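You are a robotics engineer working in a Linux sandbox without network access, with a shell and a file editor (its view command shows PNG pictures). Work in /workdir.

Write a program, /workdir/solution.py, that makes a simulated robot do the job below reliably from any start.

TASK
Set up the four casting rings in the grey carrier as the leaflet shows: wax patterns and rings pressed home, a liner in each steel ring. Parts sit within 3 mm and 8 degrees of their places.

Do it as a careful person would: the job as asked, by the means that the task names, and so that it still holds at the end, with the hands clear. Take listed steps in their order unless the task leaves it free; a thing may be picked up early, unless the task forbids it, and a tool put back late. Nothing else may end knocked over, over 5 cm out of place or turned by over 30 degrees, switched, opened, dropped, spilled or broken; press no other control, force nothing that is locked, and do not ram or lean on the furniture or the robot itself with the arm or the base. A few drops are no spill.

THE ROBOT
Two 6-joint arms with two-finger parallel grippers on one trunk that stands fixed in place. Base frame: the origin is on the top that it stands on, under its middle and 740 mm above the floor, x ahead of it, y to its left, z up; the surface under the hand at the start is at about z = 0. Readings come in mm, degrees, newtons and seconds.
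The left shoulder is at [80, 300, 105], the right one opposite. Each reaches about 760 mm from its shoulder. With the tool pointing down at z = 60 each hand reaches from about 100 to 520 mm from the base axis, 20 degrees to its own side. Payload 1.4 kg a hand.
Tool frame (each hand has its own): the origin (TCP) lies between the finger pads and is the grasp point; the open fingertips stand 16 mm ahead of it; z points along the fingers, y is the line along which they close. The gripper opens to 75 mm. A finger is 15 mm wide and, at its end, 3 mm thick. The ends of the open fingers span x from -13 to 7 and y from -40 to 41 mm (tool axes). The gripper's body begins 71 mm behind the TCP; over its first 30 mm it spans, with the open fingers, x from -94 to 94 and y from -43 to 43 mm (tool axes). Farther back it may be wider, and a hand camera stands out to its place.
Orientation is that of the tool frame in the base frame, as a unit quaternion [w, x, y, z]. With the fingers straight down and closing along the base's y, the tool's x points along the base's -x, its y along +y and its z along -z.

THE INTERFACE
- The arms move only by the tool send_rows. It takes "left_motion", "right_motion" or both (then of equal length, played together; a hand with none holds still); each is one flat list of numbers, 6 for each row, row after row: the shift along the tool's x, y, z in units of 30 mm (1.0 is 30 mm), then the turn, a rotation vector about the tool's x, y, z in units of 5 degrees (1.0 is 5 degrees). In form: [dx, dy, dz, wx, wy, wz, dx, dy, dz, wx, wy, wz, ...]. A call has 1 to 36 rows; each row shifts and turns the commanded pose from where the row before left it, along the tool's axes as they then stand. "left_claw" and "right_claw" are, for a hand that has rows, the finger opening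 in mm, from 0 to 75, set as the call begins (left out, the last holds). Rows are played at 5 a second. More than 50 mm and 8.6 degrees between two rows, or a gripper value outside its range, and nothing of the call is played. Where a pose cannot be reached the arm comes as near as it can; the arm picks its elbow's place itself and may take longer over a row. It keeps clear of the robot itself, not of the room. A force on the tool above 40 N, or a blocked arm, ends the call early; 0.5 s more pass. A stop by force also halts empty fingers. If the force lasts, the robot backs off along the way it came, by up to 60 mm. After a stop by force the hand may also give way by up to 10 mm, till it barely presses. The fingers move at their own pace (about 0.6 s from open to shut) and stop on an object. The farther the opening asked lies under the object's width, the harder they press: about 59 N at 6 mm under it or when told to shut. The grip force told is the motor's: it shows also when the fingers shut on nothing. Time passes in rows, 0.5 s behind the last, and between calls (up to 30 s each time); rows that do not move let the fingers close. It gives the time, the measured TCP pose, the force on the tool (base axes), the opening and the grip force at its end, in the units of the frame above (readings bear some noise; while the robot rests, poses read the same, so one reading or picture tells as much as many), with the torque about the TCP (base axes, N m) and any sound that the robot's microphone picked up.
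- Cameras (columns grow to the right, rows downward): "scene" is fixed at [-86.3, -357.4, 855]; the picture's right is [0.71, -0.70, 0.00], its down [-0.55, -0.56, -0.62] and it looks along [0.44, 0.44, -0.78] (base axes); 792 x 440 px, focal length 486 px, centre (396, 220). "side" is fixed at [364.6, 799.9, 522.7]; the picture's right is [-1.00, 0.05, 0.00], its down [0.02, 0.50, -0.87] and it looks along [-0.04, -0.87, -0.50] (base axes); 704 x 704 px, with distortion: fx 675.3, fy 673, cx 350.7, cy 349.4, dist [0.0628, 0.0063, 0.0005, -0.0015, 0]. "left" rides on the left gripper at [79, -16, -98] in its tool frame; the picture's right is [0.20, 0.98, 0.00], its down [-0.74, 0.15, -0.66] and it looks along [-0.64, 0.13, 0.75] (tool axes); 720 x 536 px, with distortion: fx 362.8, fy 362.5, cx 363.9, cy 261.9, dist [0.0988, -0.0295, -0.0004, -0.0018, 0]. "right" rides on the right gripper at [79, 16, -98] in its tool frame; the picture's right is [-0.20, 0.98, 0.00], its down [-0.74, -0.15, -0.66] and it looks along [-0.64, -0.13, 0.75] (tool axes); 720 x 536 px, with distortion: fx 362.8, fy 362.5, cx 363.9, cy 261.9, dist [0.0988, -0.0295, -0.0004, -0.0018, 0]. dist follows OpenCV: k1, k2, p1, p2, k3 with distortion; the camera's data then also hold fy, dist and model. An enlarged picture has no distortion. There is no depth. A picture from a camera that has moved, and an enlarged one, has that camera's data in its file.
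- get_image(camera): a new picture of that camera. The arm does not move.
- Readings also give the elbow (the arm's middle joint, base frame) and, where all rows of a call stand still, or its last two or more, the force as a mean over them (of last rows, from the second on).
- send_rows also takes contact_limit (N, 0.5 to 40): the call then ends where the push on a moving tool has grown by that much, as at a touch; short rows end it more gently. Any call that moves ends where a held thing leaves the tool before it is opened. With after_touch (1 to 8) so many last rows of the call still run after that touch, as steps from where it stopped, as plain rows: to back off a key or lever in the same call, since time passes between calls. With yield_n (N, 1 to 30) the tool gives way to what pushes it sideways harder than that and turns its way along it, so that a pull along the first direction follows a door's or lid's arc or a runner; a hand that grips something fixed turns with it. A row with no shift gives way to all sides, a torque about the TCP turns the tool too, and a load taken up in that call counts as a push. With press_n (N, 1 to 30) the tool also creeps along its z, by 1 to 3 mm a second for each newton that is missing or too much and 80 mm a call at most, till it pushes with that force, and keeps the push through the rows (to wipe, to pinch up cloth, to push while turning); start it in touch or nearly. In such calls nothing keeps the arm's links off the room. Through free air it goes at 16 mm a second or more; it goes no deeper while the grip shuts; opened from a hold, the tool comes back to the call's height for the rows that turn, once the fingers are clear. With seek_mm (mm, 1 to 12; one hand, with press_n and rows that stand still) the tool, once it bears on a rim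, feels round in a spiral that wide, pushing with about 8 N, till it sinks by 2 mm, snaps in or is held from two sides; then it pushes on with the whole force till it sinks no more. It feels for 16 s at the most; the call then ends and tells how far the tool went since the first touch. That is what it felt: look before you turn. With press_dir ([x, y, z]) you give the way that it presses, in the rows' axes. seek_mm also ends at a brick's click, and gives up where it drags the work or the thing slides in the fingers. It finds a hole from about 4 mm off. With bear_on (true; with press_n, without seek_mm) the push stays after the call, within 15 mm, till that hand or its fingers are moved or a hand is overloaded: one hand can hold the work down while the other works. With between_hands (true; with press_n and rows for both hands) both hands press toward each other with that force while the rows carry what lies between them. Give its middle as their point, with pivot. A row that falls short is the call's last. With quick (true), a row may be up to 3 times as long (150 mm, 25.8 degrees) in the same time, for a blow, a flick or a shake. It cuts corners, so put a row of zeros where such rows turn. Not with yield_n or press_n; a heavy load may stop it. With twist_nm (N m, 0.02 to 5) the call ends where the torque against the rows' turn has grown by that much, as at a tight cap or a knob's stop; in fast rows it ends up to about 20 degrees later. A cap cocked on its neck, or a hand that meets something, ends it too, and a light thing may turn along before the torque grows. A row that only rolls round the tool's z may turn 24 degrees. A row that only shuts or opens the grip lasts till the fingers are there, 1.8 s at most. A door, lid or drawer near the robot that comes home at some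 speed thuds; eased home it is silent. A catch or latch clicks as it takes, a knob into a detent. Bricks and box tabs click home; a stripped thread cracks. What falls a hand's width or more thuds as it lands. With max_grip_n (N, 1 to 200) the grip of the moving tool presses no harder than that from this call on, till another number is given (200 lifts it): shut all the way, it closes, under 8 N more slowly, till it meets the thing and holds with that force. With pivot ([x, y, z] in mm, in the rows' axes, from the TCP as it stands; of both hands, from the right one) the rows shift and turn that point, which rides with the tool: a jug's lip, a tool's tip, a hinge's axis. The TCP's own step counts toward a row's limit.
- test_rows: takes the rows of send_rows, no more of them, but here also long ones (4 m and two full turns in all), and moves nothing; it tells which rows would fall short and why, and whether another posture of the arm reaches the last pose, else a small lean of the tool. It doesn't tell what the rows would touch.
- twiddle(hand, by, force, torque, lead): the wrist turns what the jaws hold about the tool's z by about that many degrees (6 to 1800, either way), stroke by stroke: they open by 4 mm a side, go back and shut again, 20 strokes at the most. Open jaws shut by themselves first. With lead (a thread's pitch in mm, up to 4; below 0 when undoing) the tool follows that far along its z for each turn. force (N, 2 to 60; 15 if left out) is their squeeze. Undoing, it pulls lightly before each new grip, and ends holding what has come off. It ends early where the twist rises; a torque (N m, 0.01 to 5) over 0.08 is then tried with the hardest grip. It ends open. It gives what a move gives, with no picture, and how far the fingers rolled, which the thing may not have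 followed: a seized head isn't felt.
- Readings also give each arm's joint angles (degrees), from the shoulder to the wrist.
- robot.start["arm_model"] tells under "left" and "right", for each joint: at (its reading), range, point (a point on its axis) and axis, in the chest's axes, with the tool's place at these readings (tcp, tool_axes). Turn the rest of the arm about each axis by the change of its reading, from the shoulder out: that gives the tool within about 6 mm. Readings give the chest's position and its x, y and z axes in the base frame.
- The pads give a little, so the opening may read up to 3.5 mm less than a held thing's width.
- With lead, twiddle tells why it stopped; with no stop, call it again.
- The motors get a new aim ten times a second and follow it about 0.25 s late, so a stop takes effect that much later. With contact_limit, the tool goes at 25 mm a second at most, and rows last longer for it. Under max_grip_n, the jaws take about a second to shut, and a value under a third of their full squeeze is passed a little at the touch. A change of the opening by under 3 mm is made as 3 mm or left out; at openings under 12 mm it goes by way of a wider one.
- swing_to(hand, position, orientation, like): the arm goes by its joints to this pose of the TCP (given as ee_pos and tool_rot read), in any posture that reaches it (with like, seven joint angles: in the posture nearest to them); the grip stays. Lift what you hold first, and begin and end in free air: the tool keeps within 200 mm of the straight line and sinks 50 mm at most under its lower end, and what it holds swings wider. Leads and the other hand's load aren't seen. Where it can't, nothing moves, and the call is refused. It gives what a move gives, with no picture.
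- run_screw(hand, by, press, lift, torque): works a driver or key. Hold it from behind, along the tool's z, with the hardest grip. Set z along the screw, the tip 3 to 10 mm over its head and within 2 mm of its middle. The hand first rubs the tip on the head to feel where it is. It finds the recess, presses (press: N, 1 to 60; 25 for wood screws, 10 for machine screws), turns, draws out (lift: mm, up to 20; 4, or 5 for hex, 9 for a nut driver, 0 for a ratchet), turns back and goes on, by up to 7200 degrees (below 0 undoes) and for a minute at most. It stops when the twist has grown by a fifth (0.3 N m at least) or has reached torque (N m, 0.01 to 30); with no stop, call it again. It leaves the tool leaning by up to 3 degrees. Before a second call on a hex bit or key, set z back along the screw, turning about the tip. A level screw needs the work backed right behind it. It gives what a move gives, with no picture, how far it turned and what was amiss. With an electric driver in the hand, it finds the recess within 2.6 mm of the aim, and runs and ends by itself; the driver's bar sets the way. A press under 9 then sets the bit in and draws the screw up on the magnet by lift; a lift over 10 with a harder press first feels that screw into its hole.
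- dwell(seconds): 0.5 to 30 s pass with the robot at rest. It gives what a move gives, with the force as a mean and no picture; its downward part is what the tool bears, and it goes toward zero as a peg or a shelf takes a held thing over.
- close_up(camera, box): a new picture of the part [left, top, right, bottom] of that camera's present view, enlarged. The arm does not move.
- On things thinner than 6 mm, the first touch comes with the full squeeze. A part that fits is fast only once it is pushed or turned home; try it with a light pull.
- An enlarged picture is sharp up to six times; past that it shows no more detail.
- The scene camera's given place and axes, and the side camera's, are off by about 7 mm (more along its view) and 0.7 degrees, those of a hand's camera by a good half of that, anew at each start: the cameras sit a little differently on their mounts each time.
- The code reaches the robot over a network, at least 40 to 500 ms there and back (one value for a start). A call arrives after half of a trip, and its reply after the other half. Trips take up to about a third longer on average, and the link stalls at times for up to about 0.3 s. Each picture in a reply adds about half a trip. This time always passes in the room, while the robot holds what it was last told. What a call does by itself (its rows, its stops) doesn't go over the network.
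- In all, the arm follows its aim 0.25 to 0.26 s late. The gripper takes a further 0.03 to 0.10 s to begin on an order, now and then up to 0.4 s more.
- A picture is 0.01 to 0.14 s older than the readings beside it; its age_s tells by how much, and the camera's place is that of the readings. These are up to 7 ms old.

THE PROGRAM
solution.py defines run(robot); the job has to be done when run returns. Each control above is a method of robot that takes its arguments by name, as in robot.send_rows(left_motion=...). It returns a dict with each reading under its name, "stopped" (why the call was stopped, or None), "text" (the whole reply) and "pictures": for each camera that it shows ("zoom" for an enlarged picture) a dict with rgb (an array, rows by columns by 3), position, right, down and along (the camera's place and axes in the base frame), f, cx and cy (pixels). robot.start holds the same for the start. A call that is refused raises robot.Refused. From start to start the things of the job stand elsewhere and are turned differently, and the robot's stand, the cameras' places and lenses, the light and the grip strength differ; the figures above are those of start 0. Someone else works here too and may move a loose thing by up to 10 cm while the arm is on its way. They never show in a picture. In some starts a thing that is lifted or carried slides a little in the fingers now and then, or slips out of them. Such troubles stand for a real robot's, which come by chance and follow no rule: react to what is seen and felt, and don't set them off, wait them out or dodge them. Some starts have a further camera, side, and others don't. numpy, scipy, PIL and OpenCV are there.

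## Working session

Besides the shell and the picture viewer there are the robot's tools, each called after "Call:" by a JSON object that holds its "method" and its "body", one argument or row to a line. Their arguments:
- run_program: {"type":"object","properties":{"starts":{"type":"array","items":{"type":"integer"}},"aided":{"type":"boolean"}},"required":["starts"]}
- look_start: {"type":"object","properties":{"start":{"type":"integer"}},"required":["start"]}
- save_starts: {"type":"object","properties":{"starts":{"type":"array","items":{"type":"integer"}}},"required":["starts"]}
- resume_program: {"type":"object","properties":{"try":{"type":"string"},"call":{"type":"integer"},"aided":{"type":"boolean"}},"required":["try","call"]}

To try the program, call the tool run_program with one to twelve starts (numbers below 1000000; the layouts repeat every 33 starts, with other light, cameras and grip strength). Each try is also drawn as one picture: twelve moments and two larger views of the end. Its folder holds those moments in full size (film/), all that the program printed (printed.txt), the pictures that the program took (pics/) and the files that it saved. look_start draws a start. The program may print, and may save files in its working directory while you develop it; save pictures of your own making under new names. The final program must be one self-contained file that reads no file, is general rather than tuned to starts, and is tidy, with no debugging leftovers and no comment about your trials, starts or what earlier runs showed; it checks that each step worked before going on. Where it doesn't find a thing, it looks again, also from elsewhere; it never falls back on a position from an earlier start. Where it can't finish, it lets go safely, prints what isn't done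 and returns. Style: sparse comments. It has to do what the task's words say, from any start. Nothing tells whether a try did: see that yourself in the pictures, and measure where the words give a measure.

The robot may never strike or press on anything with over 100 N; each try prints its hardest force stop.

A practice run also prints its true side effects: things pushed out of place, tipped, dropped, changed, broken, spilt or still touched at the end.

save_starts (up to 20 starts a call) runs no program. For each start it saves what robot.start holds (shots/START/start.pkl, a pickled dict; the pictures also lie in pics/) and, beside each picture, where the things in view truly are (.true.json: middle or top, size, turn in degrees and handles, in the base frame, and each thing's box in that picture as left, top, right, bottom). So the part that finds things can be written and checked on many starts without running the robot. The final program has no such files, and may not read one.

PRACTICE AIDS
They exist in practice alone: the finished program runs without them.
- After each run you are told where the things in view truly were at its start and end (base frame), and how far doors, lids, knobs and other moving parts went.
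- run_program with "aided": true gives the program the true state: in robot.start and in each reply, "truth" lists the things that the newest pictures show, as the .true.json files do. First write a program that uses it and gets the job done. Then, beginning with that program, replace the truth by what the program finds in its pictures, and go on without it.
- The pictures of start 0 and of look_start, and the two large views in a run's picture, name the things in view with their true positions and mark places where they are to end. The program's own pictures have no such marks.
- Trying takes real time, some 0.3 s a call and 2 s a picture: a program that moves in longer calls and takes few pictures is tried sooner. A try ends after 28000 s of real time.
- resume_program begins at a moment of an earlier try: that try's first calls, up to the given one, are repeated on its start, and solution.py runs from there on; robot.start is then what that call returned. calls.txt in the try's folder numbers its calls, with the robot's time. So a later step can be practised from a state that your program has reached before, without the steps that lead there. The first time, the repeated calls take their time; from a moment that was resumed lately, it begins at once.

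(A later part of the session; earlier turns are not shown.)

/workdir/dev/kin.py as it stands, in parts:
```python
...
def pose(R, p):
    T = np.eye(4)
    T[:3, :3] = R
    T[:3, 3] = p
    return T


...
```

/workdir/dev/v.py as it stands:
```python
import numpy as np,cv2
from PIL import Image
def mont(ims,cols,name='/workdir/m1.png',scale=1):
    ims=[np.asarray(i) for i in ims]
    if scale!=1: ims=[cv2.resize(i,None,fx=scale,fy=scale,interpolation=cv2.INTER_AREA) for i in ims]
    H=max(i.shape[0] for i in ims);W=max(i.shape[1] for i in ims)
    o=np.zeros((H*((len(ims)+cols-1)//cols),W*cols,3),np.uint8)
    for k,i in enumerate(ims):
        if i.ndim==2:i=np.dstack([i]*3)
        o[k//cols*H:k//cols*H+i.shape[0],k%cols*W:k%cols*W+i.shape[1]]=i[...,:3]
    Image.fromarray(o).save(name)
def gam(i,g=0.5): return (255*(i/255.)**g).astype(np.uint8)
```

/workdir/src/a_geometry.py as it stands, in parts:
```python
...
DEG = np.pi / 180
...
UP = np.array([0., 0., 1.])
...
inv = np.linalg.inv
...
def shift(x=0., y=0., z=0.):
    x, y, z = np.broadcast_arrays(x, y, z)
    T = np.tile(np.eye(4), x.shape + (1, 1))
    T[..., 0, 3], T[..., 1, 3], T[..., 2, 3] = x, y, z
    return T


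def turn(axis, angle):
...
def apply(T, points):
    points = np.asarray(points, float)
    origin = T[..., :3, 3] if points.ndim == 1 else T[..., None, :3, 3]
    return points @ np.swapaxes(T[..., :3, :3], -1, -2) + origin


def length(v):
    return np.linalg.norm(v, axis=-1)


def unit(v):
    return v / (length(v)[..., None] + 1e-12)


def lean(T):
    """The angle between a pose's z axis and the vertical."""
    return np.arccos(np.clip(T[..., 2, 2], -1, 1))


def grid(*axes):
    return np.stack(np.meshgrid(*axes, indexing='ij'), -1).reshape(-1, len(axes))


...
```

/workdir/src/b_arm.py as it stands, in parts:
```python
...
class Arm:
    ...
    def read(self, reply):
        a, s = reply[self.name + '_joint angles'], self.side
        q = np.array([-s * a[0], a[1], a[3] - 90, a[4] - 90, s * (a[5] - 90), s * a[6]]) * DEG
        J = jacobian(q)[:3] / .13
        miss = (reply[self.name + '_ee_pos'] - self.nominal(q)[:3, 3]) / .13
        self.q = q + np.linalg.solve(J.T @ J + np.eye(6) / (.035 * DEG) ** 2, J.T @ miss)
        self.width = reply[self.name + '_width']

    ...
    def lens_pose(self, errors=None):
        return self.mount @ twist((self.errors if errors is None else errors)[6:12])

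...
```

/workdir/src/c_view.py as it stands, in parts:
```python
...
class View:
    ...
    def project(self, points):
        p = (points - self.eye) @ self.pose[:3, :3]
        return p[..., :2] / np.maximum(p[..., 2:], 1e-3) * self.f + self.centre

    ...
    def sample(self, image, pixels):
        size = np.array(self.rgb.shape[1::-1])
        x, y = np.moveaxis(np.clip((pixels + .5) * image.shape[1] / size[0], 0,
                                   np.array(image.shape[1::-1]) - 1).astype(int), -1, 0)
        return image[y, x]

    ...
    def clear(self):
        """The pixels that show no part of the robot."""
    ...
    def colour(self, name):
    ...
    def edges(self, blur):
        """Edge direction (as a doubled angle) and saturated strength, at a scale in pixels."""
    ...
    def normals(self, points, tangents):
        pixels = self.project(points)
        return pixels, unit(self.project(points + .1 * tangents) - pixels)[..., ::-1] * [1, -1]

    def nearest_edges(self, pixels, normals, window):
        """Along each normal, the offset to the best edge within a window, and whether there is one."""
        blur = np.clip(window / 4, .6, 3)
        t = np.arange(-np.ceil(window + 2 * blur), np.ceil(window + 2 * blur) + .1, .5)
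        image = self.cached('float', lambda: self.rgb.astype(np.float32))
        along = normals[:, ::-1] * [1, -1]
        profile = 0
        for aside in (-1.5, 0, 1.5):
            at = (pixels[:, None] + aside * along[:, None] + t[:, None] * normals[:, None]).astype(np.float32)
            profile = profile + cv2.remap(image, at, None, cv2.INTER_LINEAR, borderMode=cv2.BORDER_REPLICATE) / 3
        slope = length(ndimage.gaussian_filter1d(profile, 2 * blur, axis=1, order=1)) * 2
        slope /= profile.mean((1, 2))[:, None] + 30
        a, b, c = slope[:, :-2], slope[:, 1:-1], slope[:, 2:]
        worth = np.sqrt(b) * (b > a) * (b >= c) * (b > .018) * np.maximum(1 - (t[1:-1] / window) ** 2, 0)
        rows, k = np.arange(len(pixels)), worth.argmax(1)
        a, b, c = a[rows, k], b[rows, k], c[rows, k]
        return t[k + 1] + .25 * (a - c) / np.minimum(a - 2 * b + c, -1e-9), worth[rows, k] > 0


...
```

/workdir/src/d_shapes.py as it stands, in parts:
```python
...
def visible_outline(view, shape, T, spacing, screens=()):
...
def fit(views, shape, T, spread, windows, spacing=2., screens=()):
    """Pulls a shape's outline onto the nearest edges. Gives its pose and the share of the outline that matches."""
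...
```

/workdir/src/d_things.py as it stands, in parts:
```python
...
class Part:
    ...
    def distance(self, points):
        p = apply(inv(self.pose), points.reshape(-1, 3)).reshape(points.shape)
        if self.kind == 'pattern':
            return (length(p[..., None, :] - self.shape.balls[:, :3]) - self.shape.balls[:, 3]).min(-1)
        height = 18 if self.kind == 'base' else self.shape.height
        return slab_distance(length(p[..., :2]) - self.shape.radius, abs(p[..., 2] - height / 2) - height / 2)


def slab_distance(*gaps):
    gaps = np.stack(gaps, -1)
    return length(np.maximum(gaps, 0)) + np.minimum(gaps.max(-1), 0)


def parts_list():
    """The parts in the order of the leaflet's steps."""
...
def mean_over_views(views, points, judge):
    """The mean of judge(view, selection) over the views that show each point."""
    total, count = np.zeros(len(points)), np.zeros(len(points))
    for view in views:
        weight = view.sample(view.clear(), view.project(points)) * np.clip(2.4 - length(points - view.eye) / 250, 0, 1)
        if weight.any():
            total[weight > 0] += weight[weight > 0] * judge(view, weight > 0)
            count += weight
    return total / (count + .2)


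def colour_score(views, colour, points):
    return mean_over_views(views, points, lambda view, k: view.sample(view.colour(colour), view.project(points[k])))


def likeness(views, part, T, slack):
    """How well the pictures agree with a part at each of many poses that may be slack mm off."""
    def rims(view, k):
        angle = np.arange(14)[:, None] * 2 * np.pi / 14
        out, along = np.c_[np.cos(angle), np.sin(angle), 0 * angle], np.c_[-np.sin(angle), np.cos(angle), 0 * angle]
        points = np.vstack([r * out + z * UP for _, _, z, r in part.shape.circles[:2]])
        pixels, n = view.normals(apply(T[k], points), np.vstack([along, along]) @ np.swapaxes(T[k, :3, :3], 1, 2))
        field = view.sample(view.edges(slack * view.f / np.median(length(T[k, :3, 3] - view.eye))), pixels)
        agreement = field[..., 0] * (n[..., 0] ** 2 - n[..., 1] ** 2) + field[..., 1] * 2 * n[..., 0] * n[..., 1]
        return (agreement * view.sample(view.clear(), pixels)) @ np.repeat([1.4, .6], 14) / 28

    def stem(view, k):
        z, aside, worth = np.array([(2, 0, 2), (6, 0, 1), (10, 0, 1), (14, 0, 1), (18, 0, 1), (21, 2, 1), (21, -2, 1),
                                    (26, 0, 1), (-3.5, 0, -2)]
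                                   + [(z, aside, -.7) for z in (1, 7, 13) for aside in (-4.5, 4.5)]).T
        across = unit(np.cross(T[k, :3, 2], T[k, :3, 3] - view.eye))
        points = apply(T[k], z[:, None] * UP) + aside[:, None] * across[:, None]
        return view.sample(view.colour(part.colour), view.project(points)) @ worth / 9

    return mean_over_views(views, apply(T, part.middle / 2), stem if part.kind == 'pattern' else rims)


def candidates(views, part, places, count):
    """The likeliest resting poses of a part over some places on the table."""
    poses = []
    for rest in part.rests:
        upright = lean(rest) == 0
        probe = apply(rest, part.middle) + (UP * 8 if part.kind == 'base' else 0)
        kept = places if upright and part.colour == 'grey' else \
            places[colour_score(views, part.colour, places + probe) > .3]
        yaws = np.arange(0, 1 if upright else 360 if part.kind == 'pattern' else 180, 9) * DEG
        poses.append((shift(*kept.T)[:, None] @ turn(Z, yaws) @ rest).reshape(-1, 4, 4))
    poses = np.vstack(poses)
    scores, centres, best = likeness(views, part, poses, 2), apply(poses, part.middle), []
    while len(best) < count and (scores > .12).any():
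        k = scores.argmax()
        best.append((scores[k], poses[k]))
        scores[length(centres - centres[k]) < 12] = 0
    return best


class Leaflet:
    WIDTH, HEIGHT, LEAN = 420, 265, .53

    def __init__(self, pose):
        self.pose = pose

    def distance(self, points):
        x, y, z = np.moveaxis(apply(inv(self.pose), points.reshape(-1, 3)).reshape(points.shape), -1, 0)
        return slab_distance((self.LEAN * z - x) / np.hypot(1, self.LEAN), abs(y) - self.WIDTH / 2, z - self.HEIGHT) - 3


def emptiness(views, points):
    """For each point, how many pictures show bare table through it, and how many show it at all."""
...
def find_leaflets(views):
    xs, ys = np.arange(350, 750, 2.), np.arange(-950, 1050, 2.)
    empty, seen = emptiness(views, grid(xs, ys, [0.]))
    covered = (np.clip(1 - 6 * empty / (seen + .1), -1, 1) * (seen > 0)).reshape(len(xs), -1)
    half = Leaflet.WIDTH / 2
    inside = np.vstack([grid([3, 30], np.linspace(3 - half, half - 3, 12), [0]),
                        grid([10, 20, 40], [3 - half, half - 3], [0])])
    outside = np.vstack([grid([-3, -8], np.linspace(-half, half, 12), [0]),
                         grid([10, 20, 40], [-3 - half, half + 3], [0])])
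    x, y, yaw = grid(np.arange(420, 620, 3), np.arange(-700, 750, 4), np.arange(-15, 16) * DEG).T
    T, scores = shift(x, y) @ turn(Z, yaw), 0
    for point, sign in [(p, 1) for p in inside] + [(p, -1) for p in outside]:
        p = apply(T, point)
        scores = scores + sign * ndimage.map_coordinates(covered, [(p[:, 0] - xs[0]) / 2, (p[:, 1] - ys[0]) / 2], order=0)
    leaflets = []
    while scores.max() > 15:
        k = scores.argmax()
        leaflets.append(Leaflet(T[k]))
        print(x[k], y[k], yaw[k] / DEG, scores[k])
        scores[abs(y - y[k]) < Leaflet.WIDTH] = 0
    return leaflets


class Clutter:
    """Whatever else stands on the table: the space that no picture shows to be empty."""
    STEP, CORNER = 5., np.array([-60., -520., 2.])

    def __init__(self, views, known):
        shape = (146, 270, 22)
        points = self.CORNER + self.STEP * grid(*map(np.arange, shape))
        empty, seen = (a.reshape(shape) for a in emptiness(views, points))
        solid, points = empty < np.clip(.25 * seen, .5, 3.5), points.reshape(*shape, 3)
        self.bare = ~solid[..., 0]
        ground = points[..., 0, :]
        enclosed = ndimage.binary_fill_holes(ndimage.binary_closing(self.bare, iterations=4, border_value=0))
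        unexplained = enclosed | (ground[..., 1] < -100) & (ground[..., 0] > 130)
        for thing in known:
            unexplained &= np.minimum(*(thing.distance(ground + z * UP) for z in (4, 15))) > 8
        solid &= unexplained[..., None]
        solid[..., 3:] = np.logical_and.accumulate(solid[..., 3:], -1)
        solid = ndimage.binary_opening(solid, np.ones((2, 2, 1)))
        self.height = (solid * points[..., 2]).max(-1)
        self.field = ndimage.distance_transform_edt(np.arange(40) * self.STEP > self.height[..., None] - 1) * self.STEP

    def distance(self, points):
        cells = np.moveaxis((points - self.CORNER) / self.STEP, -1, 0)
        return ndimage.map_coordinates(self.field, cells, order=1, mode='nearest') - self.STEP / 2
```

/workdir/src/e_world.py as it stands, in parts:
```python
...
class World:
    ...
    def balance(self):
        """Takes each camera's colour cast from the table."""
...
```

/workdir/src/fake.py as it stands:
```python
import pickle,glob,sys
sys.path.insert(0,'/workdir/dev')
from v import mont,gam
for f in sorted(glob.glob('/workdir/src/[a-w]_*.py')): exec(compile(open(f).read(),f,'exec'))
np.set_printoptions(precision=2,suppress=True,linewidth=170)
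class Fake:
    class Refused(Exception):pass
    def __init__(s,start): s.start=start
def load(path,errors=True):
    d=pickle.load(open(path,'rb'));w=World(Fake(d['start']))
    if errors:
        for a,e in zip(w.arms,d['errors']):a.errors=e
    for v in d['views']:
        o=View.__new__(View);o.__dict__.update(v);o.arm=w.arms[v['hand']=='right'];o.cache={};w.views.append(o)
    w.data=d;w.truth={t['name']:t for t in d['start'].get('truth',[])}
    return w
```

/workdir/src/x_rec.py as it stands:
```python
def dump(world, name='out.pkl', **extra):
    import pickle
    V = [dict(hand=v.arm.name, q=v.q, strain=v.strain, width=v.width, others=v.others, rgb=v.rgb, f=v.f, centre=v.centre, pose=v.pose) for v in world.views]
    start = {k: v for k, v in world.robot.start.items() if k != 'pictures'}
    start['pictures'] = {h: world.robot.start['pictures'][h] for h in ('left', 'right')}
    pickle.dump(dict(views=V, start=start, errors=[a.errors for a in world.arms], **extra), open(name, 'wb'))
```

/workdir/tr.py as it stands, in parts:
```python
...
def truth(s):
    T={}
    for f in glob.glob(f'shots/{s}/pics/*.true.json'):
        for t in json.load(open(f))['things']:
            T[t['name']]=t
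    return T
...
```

```bash
cd /workdir; sed -i 's/return total \/ (count + .2)/return total \/ (count + .7)/' src/d_things.py; cat > /tmp/t.py <<'E'
exec(open('/workdir/src/fake.py').read())
import time,sys
for s in map(int,sys.argv[1:]):
    w=load(f'runs/015_start{s}/out.pkl');n=w.data['n'];w.views=w.views[:n];w.balance()
    C=w.data['carrier'];tc=w.truth['ring carrier']
    G=C@inv(shift(*tc['centre'][:2])@turn(Z,tc['yaw']*DEG))
    print('start',s)
    L=find_leaflets(w.views)
    xs,ys=np.arange(-30,640,3.),np.arange(-380,790,3.)
    places=grid(xs,ys,[0.])
    e,se=emptiness(w.views,places)
    near=ndimage.binary_closing(np.pad((e>np.maximum(.3*se,1)).reshape(len(xs),-1),15),iterations=14)[15:-15,15:-15].ravel()
    places=places[near&(abs(apply(inv(C),places)[:,:2]).max(-1)>78)&np.all([l.distance(places)>0 for l in L],0)]
    for p in parts_list():
        if p.kind=='base':continue
        t0=time.time();c=candidates(w.views,p,places,4);out=[]
        t=w.truth.get(p.name);tp=apply(G,t['centre']) if t else np.zeros(3)
        for sc,T in c:
            m=apply(T,p.middle)
            V=sorted([v for v in w.views if v.sample(v.clear(),v.project(m))],key=lambda v:length(v.eye-m))[:6]
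            T2,sh=fit(V,p.shape,T,[4,4,1,.03,.03,.15],(4,3,2,1.5),3.)
            out.append('%.2f %.2f d%.0f l%.0f'%(sc,sh,length((apply(T2,p.middle)-tp)[:2]),lean(T2)/DEG))
        print(p.name.ljust(21),'%.0fs'%(time.time()-t0),' | '.join(out))
E
python3 /tmp/t.py 6 9 > /tmp/o1 & python3 /tmp/t.py 10 25 > /tmp/o2; wait; cat /tmp/o1 /tmp/o2
```

```text
start 6
537.0 -4.0 -1.0 47.49752044654579
486.0 -592.0 -4.0 25.87096774193548
red wax pattern       2s 0.66 0.72 d0 l86 | 0.65 0.49 d182 l87 | 0.62 0.44 d195 l88 | 0.61 0.42 d175 l87
green wax pattern     2s 0.79 0.76 d0 l86 | 0.66 0.49 d329 l87 | 0.64 0.47 d324 l88 | 0.63 0.47 d328 l87
yellow wax pattern    2s 0.93 0.50 d1 l77 | 0.68 0.42 d436 l77 | 0.67 0.46 d423 l78 | 0.67 0.44 d419 l77
blue wax pattern      2s 0.88 0.73 d2 l72 | 0.66 0.45 d168 l72 | 0.66 0.46 d184 l73 | 0.64 0.45 d180 l72
small steel ring      16s 0.54 0.43 d119 l3 | 0.37 0.46 d160 l1 | 0.35 0.46 d154 l3 | 0.33 0.46 d659 l91
green silicone ring   2s 0.45 0.75 d1 l90 | 0.29 0.28 d10 l90 | 0.22 0.34 d392 l90 | 0.22 0.21 d228 l90
yellow silicone ring  2s 0.58 0.58 d1 l1 | 0.28 0.36 d15 l0 | 0.24 0.31 d8 l2 | 0.23 0.34 d11 l1
large steel ring      17s 0.46 0.46 d153 l1 | 0.35 0.79 d1 l1 | 0.32 0.39 d151 l2 | 0.32 0.41 d272 l3
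small ring liner      15s 0.46 0.61 d1 l0 | 0.37 0.42 d328 l1 | 0.36 0.41 d257 l1 | 0.34 0.44 d637 l90
large ring liner      15s 0.48 0.71 d2 l0 | 0.47 0.44 d129 l1 | 0.33 0.43 d132 l2 | 0.30 0.49 d744 l90
start 9
513.0 112.0 -7.0 51.18092834776734
507.0 -484.0 -1.0 39.41745730550284
red wax pattern       2s 0.74 0.73 d3 l87 | 0.51 0.34 d348 l88 | 0.51 0.28 d352 l87 | 0.49 0.43 d334 l86
green wax pattern     3s 0.81 0.66 d3 l87 | 0.58 0.30 d259 l88 | 0.57 0.40 d215 l86 | 0.55 0.42 d247 l87
yellow wax pattern    2s 0.61 0.42 d127 l78 | 0.59 0.36 d131 l77 | 0.59 0.42 d109 l78 | 0.58 0.34 d498 l77
blue wax pattern      2s 0.69 0.63 d2 l71 | 0.68 0.50 d137 l72 | 0.65 0.39 d115 l72 | 0.64 0.45 d145 l72
small steel ring      14s 0.39 0.53 d249 l1 | 0.36 0.16 d679 l89 | 0.36 0.19 d572 l1 | 0.34 0.34 d334 l4
green silicone ring   2s 0.40 0.77 d2 l90 | 0.23 0.29 d14 l91 | 0.22 0.27 d419 l1 | 0.22 0.24 d10 l89
yellow silicone ring  2s 0.32 0.72 d5 l2 | 0.24 0.25 d559 l1 | 0.24 0.44 d14 l2 | 0.23 0.53 d10 l1
large steel ring      14s 0.44 0.60 d2 l1 | 0.33 0.19 d353 l90 | 0.33 0.29 d327 l90 | 0.31 0.18 d356 l90
small ring liner      12s 0.52 0.79 d3 l0 | 0.37 0.25 d411 l91 | 0.36 0.18 d411 l90 | 0.36 0.27 d410 l90
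large ring liner      14s 0.41 0.65 d4 l0 | 0.37 0.25 d736 l91 | 0.37 0.15 d756 l91 | 0.36 0.15 d761 l89
start 10
531.0 176.0 -4.0 45.2214737748922
492.0 -404.0 -3.0 34.93549801470748
red wax pattern       2s 0.75 0.85 d1 l87 | 0.63 0.42 d177 l87 | 0.63 0.35 d198 l88 | 0.60 0.37 d186 l88
green wax pattern     2s 0.62 0.45 d3 l87 | 0.56 0.42 d73 l88 | 0.53 0.47 d531 l87 | 0.51 0.44 d57 l87
yellow wax pattern    2s 0.64 0.59 d5 l77 | 0.62 0.37 d119 l76 | 0.61 0.39 d96 l76 | 0.57 0.37 d106 l76
blue wax pattern      2s 0.89 0.64 d1 l72 | 0.63 0.41 d211 l74 | 0.62 0.40 d224 l73 | 0.62 0.47 d235 l71
small steel ring      14s 0.46 0.33 d291 l1 | 0.38 0.36 d428 l93 | 0.36 0.33 d232 l1 | 0.35 0.37 d444 l91
green silicone ring   2s 0.42 0.76 d1 l90 | 0.25 0.26 d515 l93 | 0.18 0.20 d555 l91 | 0.17 0.38 d11 l90
yellow silicone ring  2s 0.53 0.45 d1 l1 | 0.26 0.25 d12 l0 | 0.21 0.21 d478 l91 | 0.20 0.24 d13 l91
large steel ring      16s 0.41 0.67 d1 l0 | 0.39 0.37 d262 l2 | 0.33 0.36 d395 l0 | 0.32 0.35 d465 l92
small ring liner      13s 0.48 0.81 d1 l0 | 0.39 0.39 d306 l92 | 0.34 0.38 d317 l90 | 0.33 0.32 d377 l91
large ring liner      15s 0.45 0.50 d3 l1 | 0.42 0.32 d148 l1 | 0.28 0.43 d201 l92 | 0.28 0.29 d372 l2
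start 25
519.0 488.0 -3.0 47.71555746519576
504.0 -172.0 0.0 40.7332808811959
red wax pattern       2s 0.72 0.59 d2 l85 | 0.64 0.31 d202 l86 | 0.63 0.33 d191 l88 | 0.59 0.43 d198 l87
green wax pattern     2s 0.87 0.59 d2 l87 | 0.73 0.50 d14 l88 | 0.66 0.41 d299 l87 | 0.60 0.38 d256 l87
yellow wax pattern    3s 0.85 0.50 d3 l76 | 0.66 0.37 d184 l78 | 0.66 0.43 d210 l77 | 0.64 0.45 d199 l78
blue wax pattern      2s 0.61 0.43 d183 l72 | 0.60 0.39 d220 l71 | 0.60 0.50 d228 l71 | 0.60 0.39 d197 l73
small steel ring      16s 0.54 0.37 d152 l2 | 0.43 0.40 d188 l3 | 0.32 0.30 d30 l89 | 0.31 0.31 d162 l1
green silicone ring   3s 0.39 0.55 d1 l90 | 0.27 0.31 d332 l2 | 0.26 0.16 d288 l91 | 0.21 0.16 d285 l91
yellow silicone ring  3s 0.54 0.55 d1 l0 | 0.25 0.26 d9 l0 | 0.25 0.18 d44 l89 | 0.24 0.26 d7 l2
large steel ring      16s 0.45 0.39 d271 l3 | 0.40 0.34 d291 l0 | 0.32 0.55 d1 l1 | 0.27 0.31 d419 l1
small ring liner      14s 0.41 0.28 d276 l2 | 0.38 0.53 d1 l0 | 0.32 0.39 d340 l1 | 0.29 0.34 d276 l2
large ring liner      14s 0.51 0.57 d1 l1 | 0.47 0.37 d142 l1 | 0.26 0.29 d195 l89 | 0.25 0.24 d152 l2
```

```bash
cd /workdir; cat > /tmp/t2.py <<'E'
exec(open('/workdir/src/fake.py').read())
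ims=[]
for s in (6,9,10,25):
    w=load(f'runs/015_start{s}/out.pkl');n=w.data['n'];w.views=w.views[:n];w.balance()
    C=w.data['carrier'];tc=w.truth['ring carrier']
    G=C@inv(shift(*tc['centre'][:2])@turn(Z,tc['yaw']*DEG))
    m=apply(G,w.truth['small steel ring']['centre'])
    V=sorted([v for v in w.views if v.sample(v.clear(),v.project(m))],key=lambda v:length(v.eye-m))
    print(s,m,len(V),colour_score(w.views,'grey',m[None]),colour_score(w.views,'table',m[None]))
    for v in V[:16:2]:
        px=v.project(m);h=45*v.f/length(v.eye-m)
        im=cv2.getRectSubPix(v.rgb,(int(2*h),)*2,tuple(map(float,px)));ims.append(cv2.resize(gam(im,.8),(170,170),interpolation=cv2.INTER_CUBIC))
    while len(ims)%8:ims.append(ims[-1]*0)
mont(ims,8)
E
python3 /tmp/t2.py
```

```text
6 [ 315.5  -169.15   17.  ] 16 [0.8] [0.15]
9 [ 280.17 -144.05   17.  ] 15 [0.95] [0.]
10 [472.18 148.99  17.  ] 17 [0.89] [0.06]
25 [289.74 217.67  17.  ] 21 [0.8] [0.16]
```

View /workdir/m1.png

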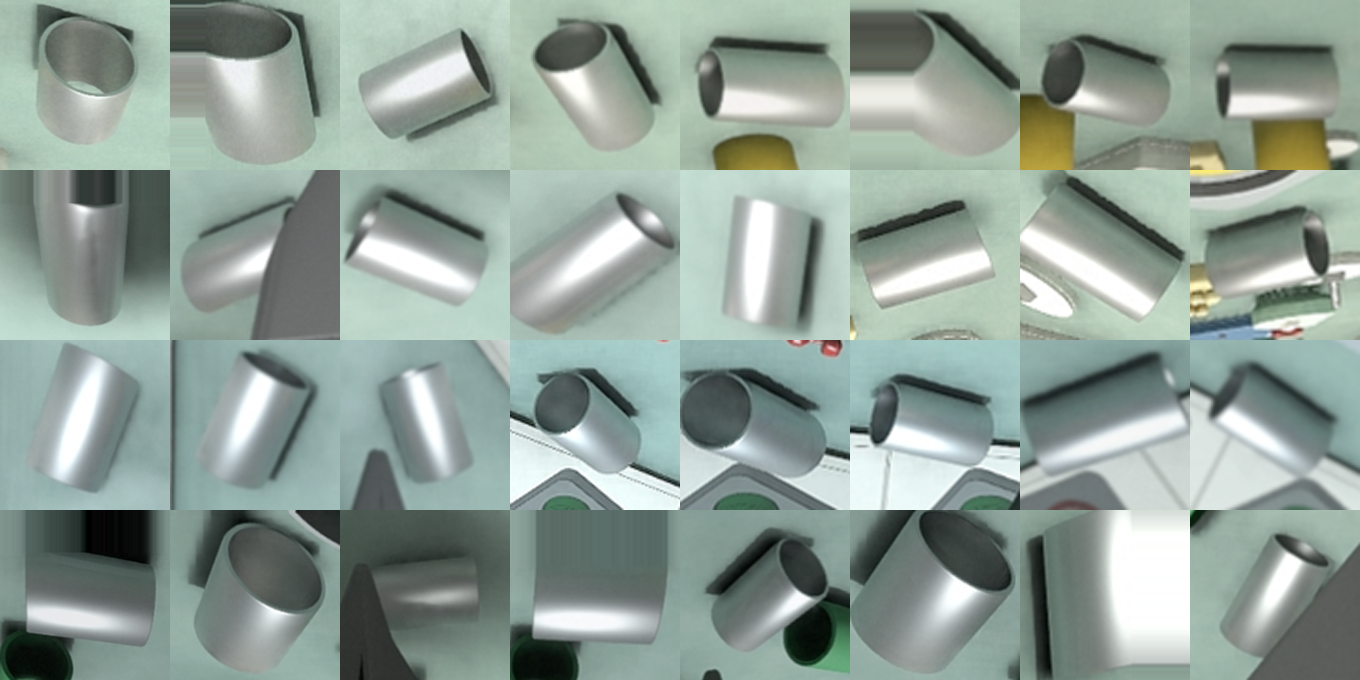

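```bash
cd /workdir; python3 - <<'E'
import re
s=open('src/d_things.py').read()
a=s.index('def likeness');b=s.index('class Leaflet')
s=s[:a]+'''def likeness(views, part, T, slack):
    """How well the pictures agree with a part at each of many poses that may be slack mm off."""
    def sides(view, k, z, aside):
        across = unit(np.cross(T[k, :3, 2], T[k, :3, 3] - view.eye))
        return apply(T[k], z[:, None] * UP) + aside[:, None] * across[:, None]

    def rims(view, k):
        angle = np.arange(12)[:, None] * np.pi / 6
        out, along = np.c_[np.cos(angle), np.sin(angle), 0 * angle], np.c_[-np.sin(angle), np.cos(angle), 0 * angle]
        r, _, _, top = part.shape.walls[0]
        points = apply(T[k], np.vstack([r * out + z * UP for _, _, z, r in part.shape.circles[:2]]))
        points = np.hstack([points, sides(view, k, *grid(np.array([.2, .5, .8]) * top, [-r, r]).T)])
        tangents = np.vstack([along, along, [UP] * 6]) @ np.swapaxes(T[k, :3, :3], 1, 2)
        return view.agreement(points, tangents, slack).mean(-1)

    def stem(view, k):
        z, aside, worth = np.array([(2, 0, 2), (6, 0, 1), (10, 0, 1), (14, 0, 1), (18, 0, 1), (21, 2, 1), (21, -2, 1),
                                    (26, 0, 1), (-3.5, 0, -2)]
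                                   + [(z, aside, -1.2) for z in (1, 7, 13) for aside in (-4.5, 4.5)]).T
        return view.sample(view.colour(part.colour), view.project(sides(view, k, z, aside))) @ worth / 9

    return mean_over_views(views, apply(T, part.middle / 2), stem if part.kind == 'pattern' else rims)


def support(views, shape, T, slack, screens=()):
    """How strongly the pictures show a shape's outline, from 0 to 1."""
    found = [view.agreement(apply(T, points), tangents @ T[:3, :3].T, slack)
             for view in views for points, tangents in [visible_outline(view, shape, T, 2., screens)] if len(points)]
    return np.concatenate([np.zeros(5), *found]).mean()


def candidates(views, part, places, count):
    """The likeliest resting poses of a part over some places on the table, each with a score."""
    found = []
    for rest in part.rests:
        upright = lean(rest) == 0
        probe = apply(rest, part.middle) + (UP * 8 if part.kind == 'base' else 0)
        kept = places if upright and part.colour == 'grey' else \\
            places[colour_score(views, part.colour, places + probe) > (.5 if part.colour == 'grey' else .3)]
        yaws = np.arange(0, 1 if upright else 360 if part.kind == 'pattern' else 180, 9) * DEG
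        poses = (shift(*kept.T)[:, None] @ turn(Z, yaws) @ rest).reshape(-1, 4, 4)
        scores, centres = likeness(views, part, poses, 2), apply(poses, part.middle)
        for _ in range(count):
            if not (scores > .12).any():
                break
            score, T, centre = scores.max(), poses[scores.argmax()], centres[scores.argmax()]
            scores[length(centres - centre) < 15] = 0
            if part.kind != 'pattern':
                near = sorted((v for v in views if v.sample(v.clear(), v.project(centre))),
                              key=lambda view: length(view.eye - centre))[:7]
                T = fit(near, part.shape, T, [4, 4, 1, .02, .02, .15], (4, 3, 2, 1.5), 3.)[0]
                score = support(near, part.shape, T, 1)
            found.append((score, T))
    return sorted(found, key=lambda pair: -pair[0])


'''+s[b:]
s=s.replace("        print(x[k], y[k], yaw[k] / DEG, scores[k])\n","")
open('src/d_things.py','w').write(s)
s=open('src/c_view.py').read()
s=s.replace('''    def nearest_edges(''','''    def agreement(self, points, tangents, slack):
        """From -1 to 1, whether an edge runs along each tangent within about slack mm."""
        pixels, n = self.normals(points, tangents)
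        field = self.sample(self.edges(slack * self.f / length(points.reshape(-1, 3).mean(0) - self.eye)), pixels)
        along = field[..., 0] * (n[..., 0] ** 2 - n[..., 1] ** 2) + field[..., 1] * 2 * n[..., 0] * n[..., 1]
        return along * self.sample(self.clear(), pixels)

    def nearest_edges(''')
open('src/c_view.py','w').write(s)
E
cat > /tmp/t.py <<'E'
exec(open('/workdir/src/fake.py').read())
import time,sys
for s in map(int,sys.argv[1:]):
    w=load(f'runs/015_start{s}/out.pkl');n=w.data['n'];w.views=w.views[:n];w.balance()
    C=w.data['carrier'];tc=w.truth['ring carrier']
    G=C@inv(shift(*tc['centre'][:2])@turn(Z,tc['yaw']*DEG))
    print('start',s)
    L=find_leaflets(w.views)
    xs,ys=np.arange(-30,640,3.),np.arange(-380,790,3.)
    places=grid(xs,ys,[0.])
    e,se=emptiness(w.views,places)
    near=ndimage.binary_closing(np.pad((e>np.maximum(.3*se,1)).reshape(len(xs),-1),15),iterations=14)[15:-15,15:-15].ravel()
    places=places[near&(abs(apply(inv(C),places)[:,:2]).max(-1)>78)&np.all([l.distance(places)>0 for l in L],0)]
    P=parts_list()
    for p in [P[i] for i in (0,1,2,3,9,10,4,5,6,7,12,13,11,8)]:
        t0=time.time();c=candidates(w.views,p,places,3);out=[]
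        t=w.truth.get(p.name);tp=apply(G,t['centre']) if t else np.zeros(3)
        for sc,T in c[:4]:
            out.append('%.2f d%.0f l%.0f'%(sc,length((apply(T,p.middle)-tp)[:2]),lean(T)/DEG))
        p.pose=c[0][1];places=places[p.distance(places+10*UP)>6]
        print(p.name.ljust(21),'%.0fs'%(time.time()-t0),' | '.join(out))
E
python3 /tmp/t.py 6 9 > /tmp/o1 & python3 /tmp/t.py 10 25 > /tmp/o2; wait; cat /tmp/o1 /tmp/o2
```

```text
start 6
red sprue base        2s 0.76 d0 l1 | 0.20 d12 l2 | 0.12 d16 l1
green sprue base      2s 0.77 d1 l0 | 0.19 d15 l1 | 0.09 d277 l1
yellow sprue base     2s 0.79 d1 l0 | 0.22 d506 l1 | 0.19 d489 l1
blue sprue base       2s 0.82 d0 l0 | 0.25 d13 l1 | 0.21 d13 l1
green silicone ring   2s 0.83 d0 l90 | 0.21 d13 l91 | 0.12 d12 l1 | 0.11 d392 l91
yellow silicone ring  2s 0.80 d1 l2 | 0.29 d18 l1 | 0.27 d20 l89 | 0.25 d7 l91
red wax pattern       0s 0.66 d2 l87 | 0.31 d15 l87 | 0.28 d16 l87
green wax pattern     0s 0.78 d1 l87 | 0.48 d14 l87 | 0.41 d15 l87
yellow wax pattern    0s 0.93 d2 l77 | 0.44 d16 l77 | 0.36 d18 l77
blue wax pattern      0s 0.86 d1 l72 | 0.47 d16 l72 | 0.39 d17 l72
small ring liner      8s 0.68 d1 l0 | 0.41 d174 l91 | 0.35 d156 l2 | 0.31 d334 l2
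large ring liner      8s 0.68 d2 l0 | 0.49 d275 l1 | 0.38 d272 l3 | 0.20 d14 l91
large steel ring      8s 0.67 d1 l1 | 0.29 d12 l2 | 0.10 d274 l90 | 0.08 d769 l90
small steel ring      7s 0.65 d1 l90 | 0.16 d217 l89 | 0.12 d656 l90 | 0.08 d188 l1
start 9
red sprue base        2s 0.63 d4 l1 | 0.26 d10 l1 | 0.10 d16 l1
green sprue base      2s 0.54 d3 l1 | 0.20 d448 l1 | 0.00 d433 l1
yellow sprue base     2s 0.78 d2 l1 | 0.20 d16 l1 | 0.19 d12 l2
blue sprue base       2s 0.84 d1 l0 | 0.28 d14 l2 | 0.12 d15 l1
green silicone ring   2s 0.80 d3 l90 | 0.19 d15 l89 | 0.18 d16 l1 | 0.13 d7 l1
yellow silicone ring  2s 0.72 d5 l1 | 0.53 d13 l1 | 0.16 d21 l90 | 0.16 d294 l1
red wax pattern       0s 0.74 d4 l87 | 0.33 d19 l87 | 0.32 d13 l87
green wax pattern     1s 0.80 d4 l87 | 0.41 d17 l87 | 0.39 d19 l87
yellow wax pattern    0s 0.49 d3 l77 | 0.38 d529 l77 | 0.32 d17 l77
blue wax pattern      0s 0.69 d1 l72 | 0.44 d15 l72 | 0.32 d17 l72
small ring liner      8s 0.76 d3 l0 | 0.30 d389 l1 | 0.28 d467 l90 | 0.14 d410 l90
large ring liner      7s 0.64 d4 l0 | 0.52 d201 l0 | 0.30 d403 l3 | 0.15 d742 l89
large steel ring      7s 0.54 d2 l0 | 0.25 d537 l0 | 0.15 d446 l1 | 0.12 d327 l92
small steel ring      7s 0.64 d3 l90 | 0.26 d210 l1 | 0.19 d205 l90 | 0.13 d655 l91
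start 10
red sprue base        2s 0.86 d2 l0 | 0.26 d653 l0 | 0.14 d644 l1
green sprue base      2s 0.64 d1 l1 | 0.26 d14 l2 | 0.19 d574 l0
yellow sprue base     2s 0.74 d2 l0 | 0.29 d16 l2 | 0.24 d17 l1
blue sprue base       2s 0.67 d2 l0 | 0.24 d14 l1 | 0.21 d16 l2
green silicone ring   1s 0.74 d1 l90 | 0.17 d14 l91 | 0.13 d525 l91 | 0.08 d16 l1
yellow silicone ring  2s 0.63 d1 l0 | 0.22 d8 l91 | 0.18 d9 l90 | 0.15 d14 l1
red wax pattern       0s 0.74 d1 l87 | 0.47 d467 l87 | 0.46 d466 l87
green wax pattern     0s 0.58 d4 l87 | 0.35 d102 l87 | 0.33 d13 l87
yellow wax pattern    0s 0.53 d4 l77 | 0.45 d17 l77 | 0.38 d19 l77
blue wax pattern      0s 0.89 d1 l72 | 0.46 d19 l72 | 0.37 d19 l72
small ring liner      8s 0.80 d1 l0 | 0.26 d178 l1 | 0.25 d394 l1 | 0.18 d227 l90
large ring liner      8s 0.61 d4 l0 | 0.49 d400 l1 | 0.27 d203 l90 | 0.20 d252 l1
large steel ring      7s 0.76 d1 l0 | 0.29 d465 l92 | 0.25 d422 l89 | 0.17 d422 l1
small steel ring      6s 0.56 d2 l88 | 0.31 d431 l92 | 0.23 d509 l1 | 0.14 d461 l1
start 25
red sprue base        2s 0.79 d3 l0 | 0.22 d16 l1 | 0.11 d17 l1
green sprue base      2s 0.83 d2 l0 | 0.23 d14 l2 | 0.19 d340 l1
yellow sprue base     2s 0.83 d2 l0 | 0.21 d355 l1 | 0.15 d14 l0
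blue sprue base       2s 0.82 d2 l0 | 0.24 d16 l0 | 0.22 d15 l1
green silicone ring   2s 0.55 d1 l90 | 0.21 d293 l0 | 0.14 d3 l1 | 0.14 d53 l90
yellow silicone ring  3s 0.77 d1 l0 | 0.28 d12 l0 | 0.23 d9 l90 | 0.23 d16 l91
red wax pattern       0s 0.71 d3 l87 | 0.43 d15 l87 | 0.34 d225 l87
green wax pattern     1s 0.87 d2 l87 | 0.55 d16 l87 | 0.37 d18 l87
yellow wax pattern    1s 0.85 d3 l77 | 0.47 d17 l77 | 0.41 d20 l77
blue wax pattern      0s 0.43 d16 l72 | 0.34 d8 l72 | 0.34 d225 l72
small ring liner      10s 0.59 d1 l0 | 0.29 d339 l1 | 0.22 d354 l1 | 0.21 d309 l90
large ring liner      10s 0.62 d0 l0 | 0.33 d292 l1 | 0.18 d4 l90 | 0.18 d300 l1
large steel ring      10s 0.46 d1 l1 | 0.25 d241 l1 | 0.21 d202 l89 | 0.19 d204 l1
small steel ring      8s 0.43 d2 l89 | 0.30 d288 l90 | 0.29 d267 l89 | 0.14 d277 l1
```

```bash
cd /workdir; python3 - <<'E'
s=open('src/d_things.py').read()
a=s.index('class Clutter')
s=s[:a]+'''class Clutter:
    """Whatever else stands on the table: the space that no picture shows to be empty."""
    STEP, CORNER = 5., np.array([-60., -520., 2.])

    def __init__(self, views):
        shape = (146, 270, 22)
        points = self.CORNER + self.STEP * grid(*map(np.arange, shape))
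        empty, seen = (a.reshape(shape) for a in emptiness(views, points))
        solid, points = empty < np.clip(.25 * seen, .5, 3.5), points.reshape(*shape, 3)
        solid[..., 3:] = np.logical_and.accumulate(solid[..., 3:], -1)
        self.ground, self.bare = points[..., 0, :] * [1, 1, 0], ~solid[..., 0]
        self.table = ndimage.binary_closing(np.pad(self.bare, 10), iterations=9)[10:-10, 10:-10]
        crowded = (self.ground[..., 1] < -100) & (self.ground[..., 0] > 130)
        self.height = (solid * points[..., 2]).max(-1) * (self.table | crowded)
        self.explain([])

    def explain(self, things):
        """Takes known things off the map."""
        for thing in things:
            self.height *= np.minimum(*(thing.distance(self.ground + z * UP) for z in (4, 15))) > 8
        self.height = ndimage.grey_opening(self.height, (2, 2))
        self.field = ndimage.distance_transform_edt(np.arange(40) * self.STEP > self.height[..., None] - 1) * self.STEP

    def cells(self, points):
        return np.moveaxis((points - self.CORNER) / self.STEP, -1, 0)

    def on_table(self, points):
        return ndimage.map_coordinates(self.table, self.cells(points)[:2], order=0)

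    def distance(self, points):
        return ndimage.map_coordinates(self.field, self.cells(points), order=1, mode='nearest') - self.STEP / 2
'''
s=s.replace('''def slab_distance(*gaps):''','''class Carrier:
    def __init__(self, pose):
        self.pose = pose

    def distance(self, points):
        p = apply(inv(self.pose), points.reshape(-1, 3)).reshape(points.shape)
        return slab_distance(abs(p[..., 0]) - 75, abs(p[..., 1]) - 73, p[..., 2] - 14)


def slab_distance(*gaps):''')
open('src/d_things.py','w').write(s)
E
cat > /tmp/t.py <<'E'
exec(open('/workdir/src/fake.py').read())
import time,sys
for s in map(int,sys.argv[1:]):
    w=load(f'runs/015_start{s}/out.pkl');n=w.data['n'];w.views=w.views[:n];w.balance()
    C=Carrier(w.data['carrier'])
    L=find_leaflets(w.views);t0=time.time();cl=Clutter(w.views);print(time.time()-t0)
    places=grid(np.arange(-30,640,3.),np.arange(-380,790,3.),[0.])
    places=places[cl.on_table(places)&np.all([l.distance(places)>0 for l in L+[C]],0)]
    P=parts_list()
    for p in [P[i] for i in (0,1,2,3,9,10,4,5,6,7,12,13,11,8)]:
        c=candidates(w.views,p,places,3);p.pose=c[0][1];places=places[p.distance(places+10*UP)>6]
    cl.explain(P+L+[C])
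    im=cv2.applyColorMap(np.clip(cl.height*2.3,0,255).astype(np.uint8),cv2.COLORMAP_TURBO)[...,::-1].copy()
    im[cl.height<3]=(60,60,60);im[(cl.height<3)&cl.table]=(200,200,200)
    for t in P+L+[C]: im[t.distance(cl.ground+6*UP)<0]=(255,150,255)
    pickle.dump((im,[p.pose for p in P],[l.pose for l in L],cl.__dict__),open(f'/tmp/map{s}.pkl','wb'))
E
python3 /tmp/t.py 6 9 > /tmp/o1 & python3 /tmp/t.py 10 25 > /tmp/o2; wait; cat /tmp/o1 /tmp/o2; cd dev; python3 -c "
from v import *;import pickle
mont([cv2.resize(pickle.load(open(f'/tmp/map{s}.pkl','rb'))[0][::-1,::-1],None,fx=2.5,fy=2.5,interpolation=0) for s in (6,9,10,25)],2)"
```

```text
14.934464454650879
7.277953624725342
14.507720470428467
7.108338356018066
```

View /workdir/m1.png

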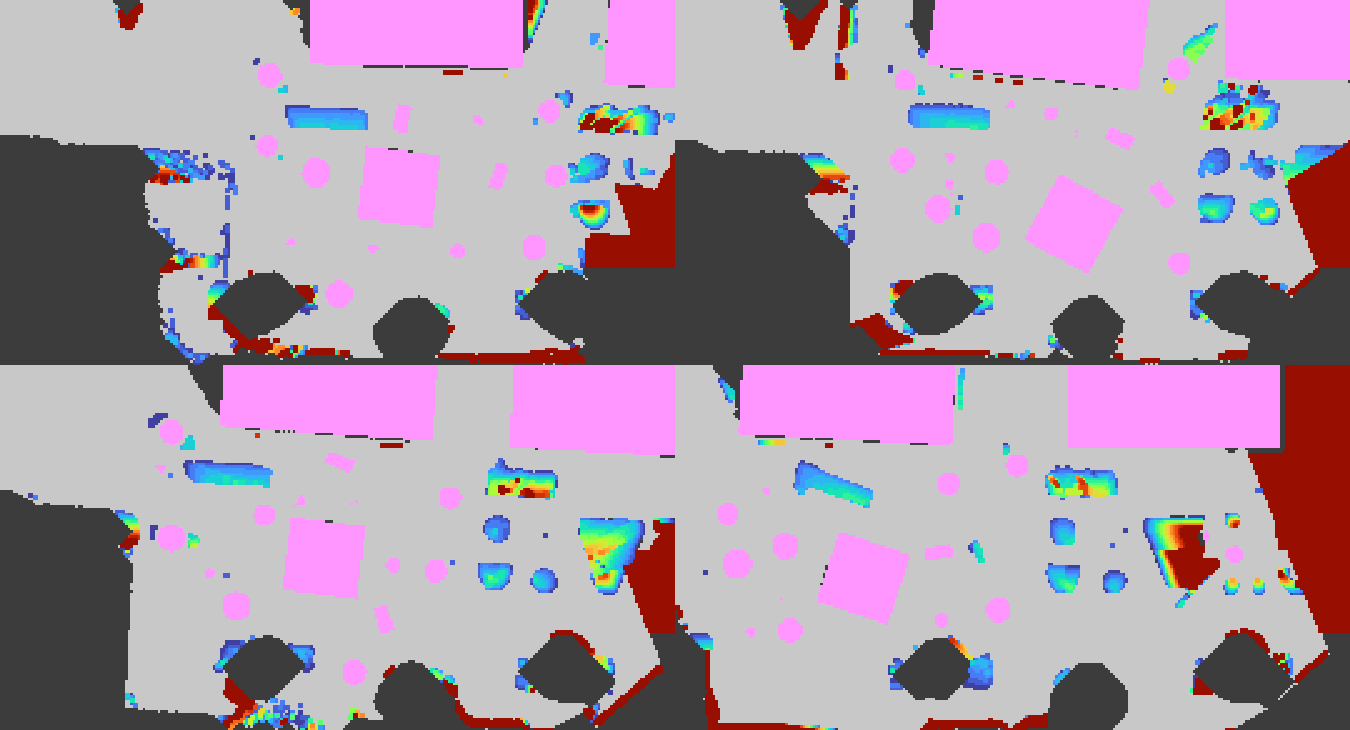

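```bash
cd /workdir; head -c 900 runs/015_start10/calls.txt; echo; tail -n 3 runs/015_start10/calls.txt | cut -c1-200; cat runs/015_start10/printed.txt; python3 -c "
import json;d=json.load(open('start0/pics/000_left.json'));print(d)"
```

```text
1 1.2 s swing_to
2 2.6 s swing_to
3 5.7 s send_rows
4 8.9 s send_rows
5 14.1 s send_rows
6 14.5 s close_up
7 20.6 s send_rows
8 20.9 s close_up
9 25.1 s send_rows
10 25.5 s close_up
11 29.3 s send_rows
12 29.7 s close_up
13 35.7 s send_rows
14 36.2 s close_up
15 43.6 s send_rows
16 44.0 s close_up
17 47.8 s send_rows
18 48.3 s close_up
19 50.5 s send_rows
20 50.9 s close_up
21 54.5 s send_rows
22 54.9 s close_up
23 57.5 s send_rows
24 57.9 s close_up
25 64.5 s send_rows
26 69.7 s send_rows
27 70.0 s close_up
28 73.1 s send_rows
29 73.5 s close_up
30 76.5 s send_rows
31 76.9 s close_up
32 80.3 s send_rows
33 80.6 s close_up
34 86.5 s send_rows
35 87.0 s close_up
36 94.3 s send_rows
37 94.7 s close_up
38 97.7 s send_rows
39 98.1 s close_up
40 106.4 s send_rows
41 107.6 s send_rows
42 115.2 s send_rows
43 115.5 s close_up
44 119.2 s send_rows
45 119.5 s close_up
46 125.7 s send_rows
47 126.
147 412.6 s send_rows
148 413.0 s close_up
149 420.0 s send_rows
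50 255.87575697898865
{'position': [322.0, 277.7, 213.9], 'right': [-0.2075, 0.978, -0.0239], 'down': [0.7318, 0.1714, 0.6596], 'along': [0.6491, 0.1193, -0.7512], 'f': 362.8, 'cx': 363.9, 'cy': 261.9, 'fy': 362.5, 'dist': [0.0988, -0.0295, -0.0004, -0.0018, 0], 'model': 'radial', 'age_s': 0.021}
```

```bash
cd /workdir; cat > /tmp/t2.py <<'E'
exec(open('/workdir/src/fake.py').read())
ims=[]
for s in (6,9,10,25):
    w=load(f'runs/015_start{s}/out.pkl');n=w.data['n']
    for arm in w.arms:
        V=[v for v in w.views[:n] if v.arm is arm]
        im=np.median([v.rgb for v in V],0).astype(np.uint8);v=V[0]
        T=v.pose@inv(arm.lens_pose())
        c=v.project(apply(T,[0,0,16.]))
        S=6;x0,y0=int(c[0])-28,int(c[1])-20
        crop=cv2.resize(gam(im[y0:y0+56,x0:x0+56]),None,fx=S,fy=S,interpolation=cv2.INTER_CUBIC)
        for p in [(7,3,16),(7,-3,16),(-5,3,16),(-5,-3,16),(7,0,16),(7,0,6)]:
            px=(v.project(apply(T,p))-[x0,y0]+.5)*S-.5;cv2.circle(crop,tuple(int(a) for a in px),3,(255,0,0),-1)
        ims.append(crop);print(s,arm.name,arm.errors[6:9],arm.errors[9:12]/DEG,v.width)
mont(ims,4)
E
python3 /tmp/t2.py
```

```text
6 left [-0.11 -2.82 -1.38] [-0.22  0.07  0.05] 0.0
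6 right [-0.4  -4.52  6.73] [-0.34 -0.27 -0.18] 0.0
9 left [-1.51  2.79 -2.38] [-0.18  0.13  0.17] 0.0
9 right [-3.41 -0.86  4.12] [ 0.51 -0.13  0.05] 0.0
10 left [-1.3  -4.73 -3.33] [0.15 0.07 0.21] 0.0
10 right [-1.44 -4.46 -1.33] [ 0.06 -0.02  0.04] 0.0
25 left [2.3  2.82 5.85] [-0.39  0.06 -0.03] 0.0
25 right [ 2.   -1.76 -5.35] [0.28 0.18 0.05] 0.0
```

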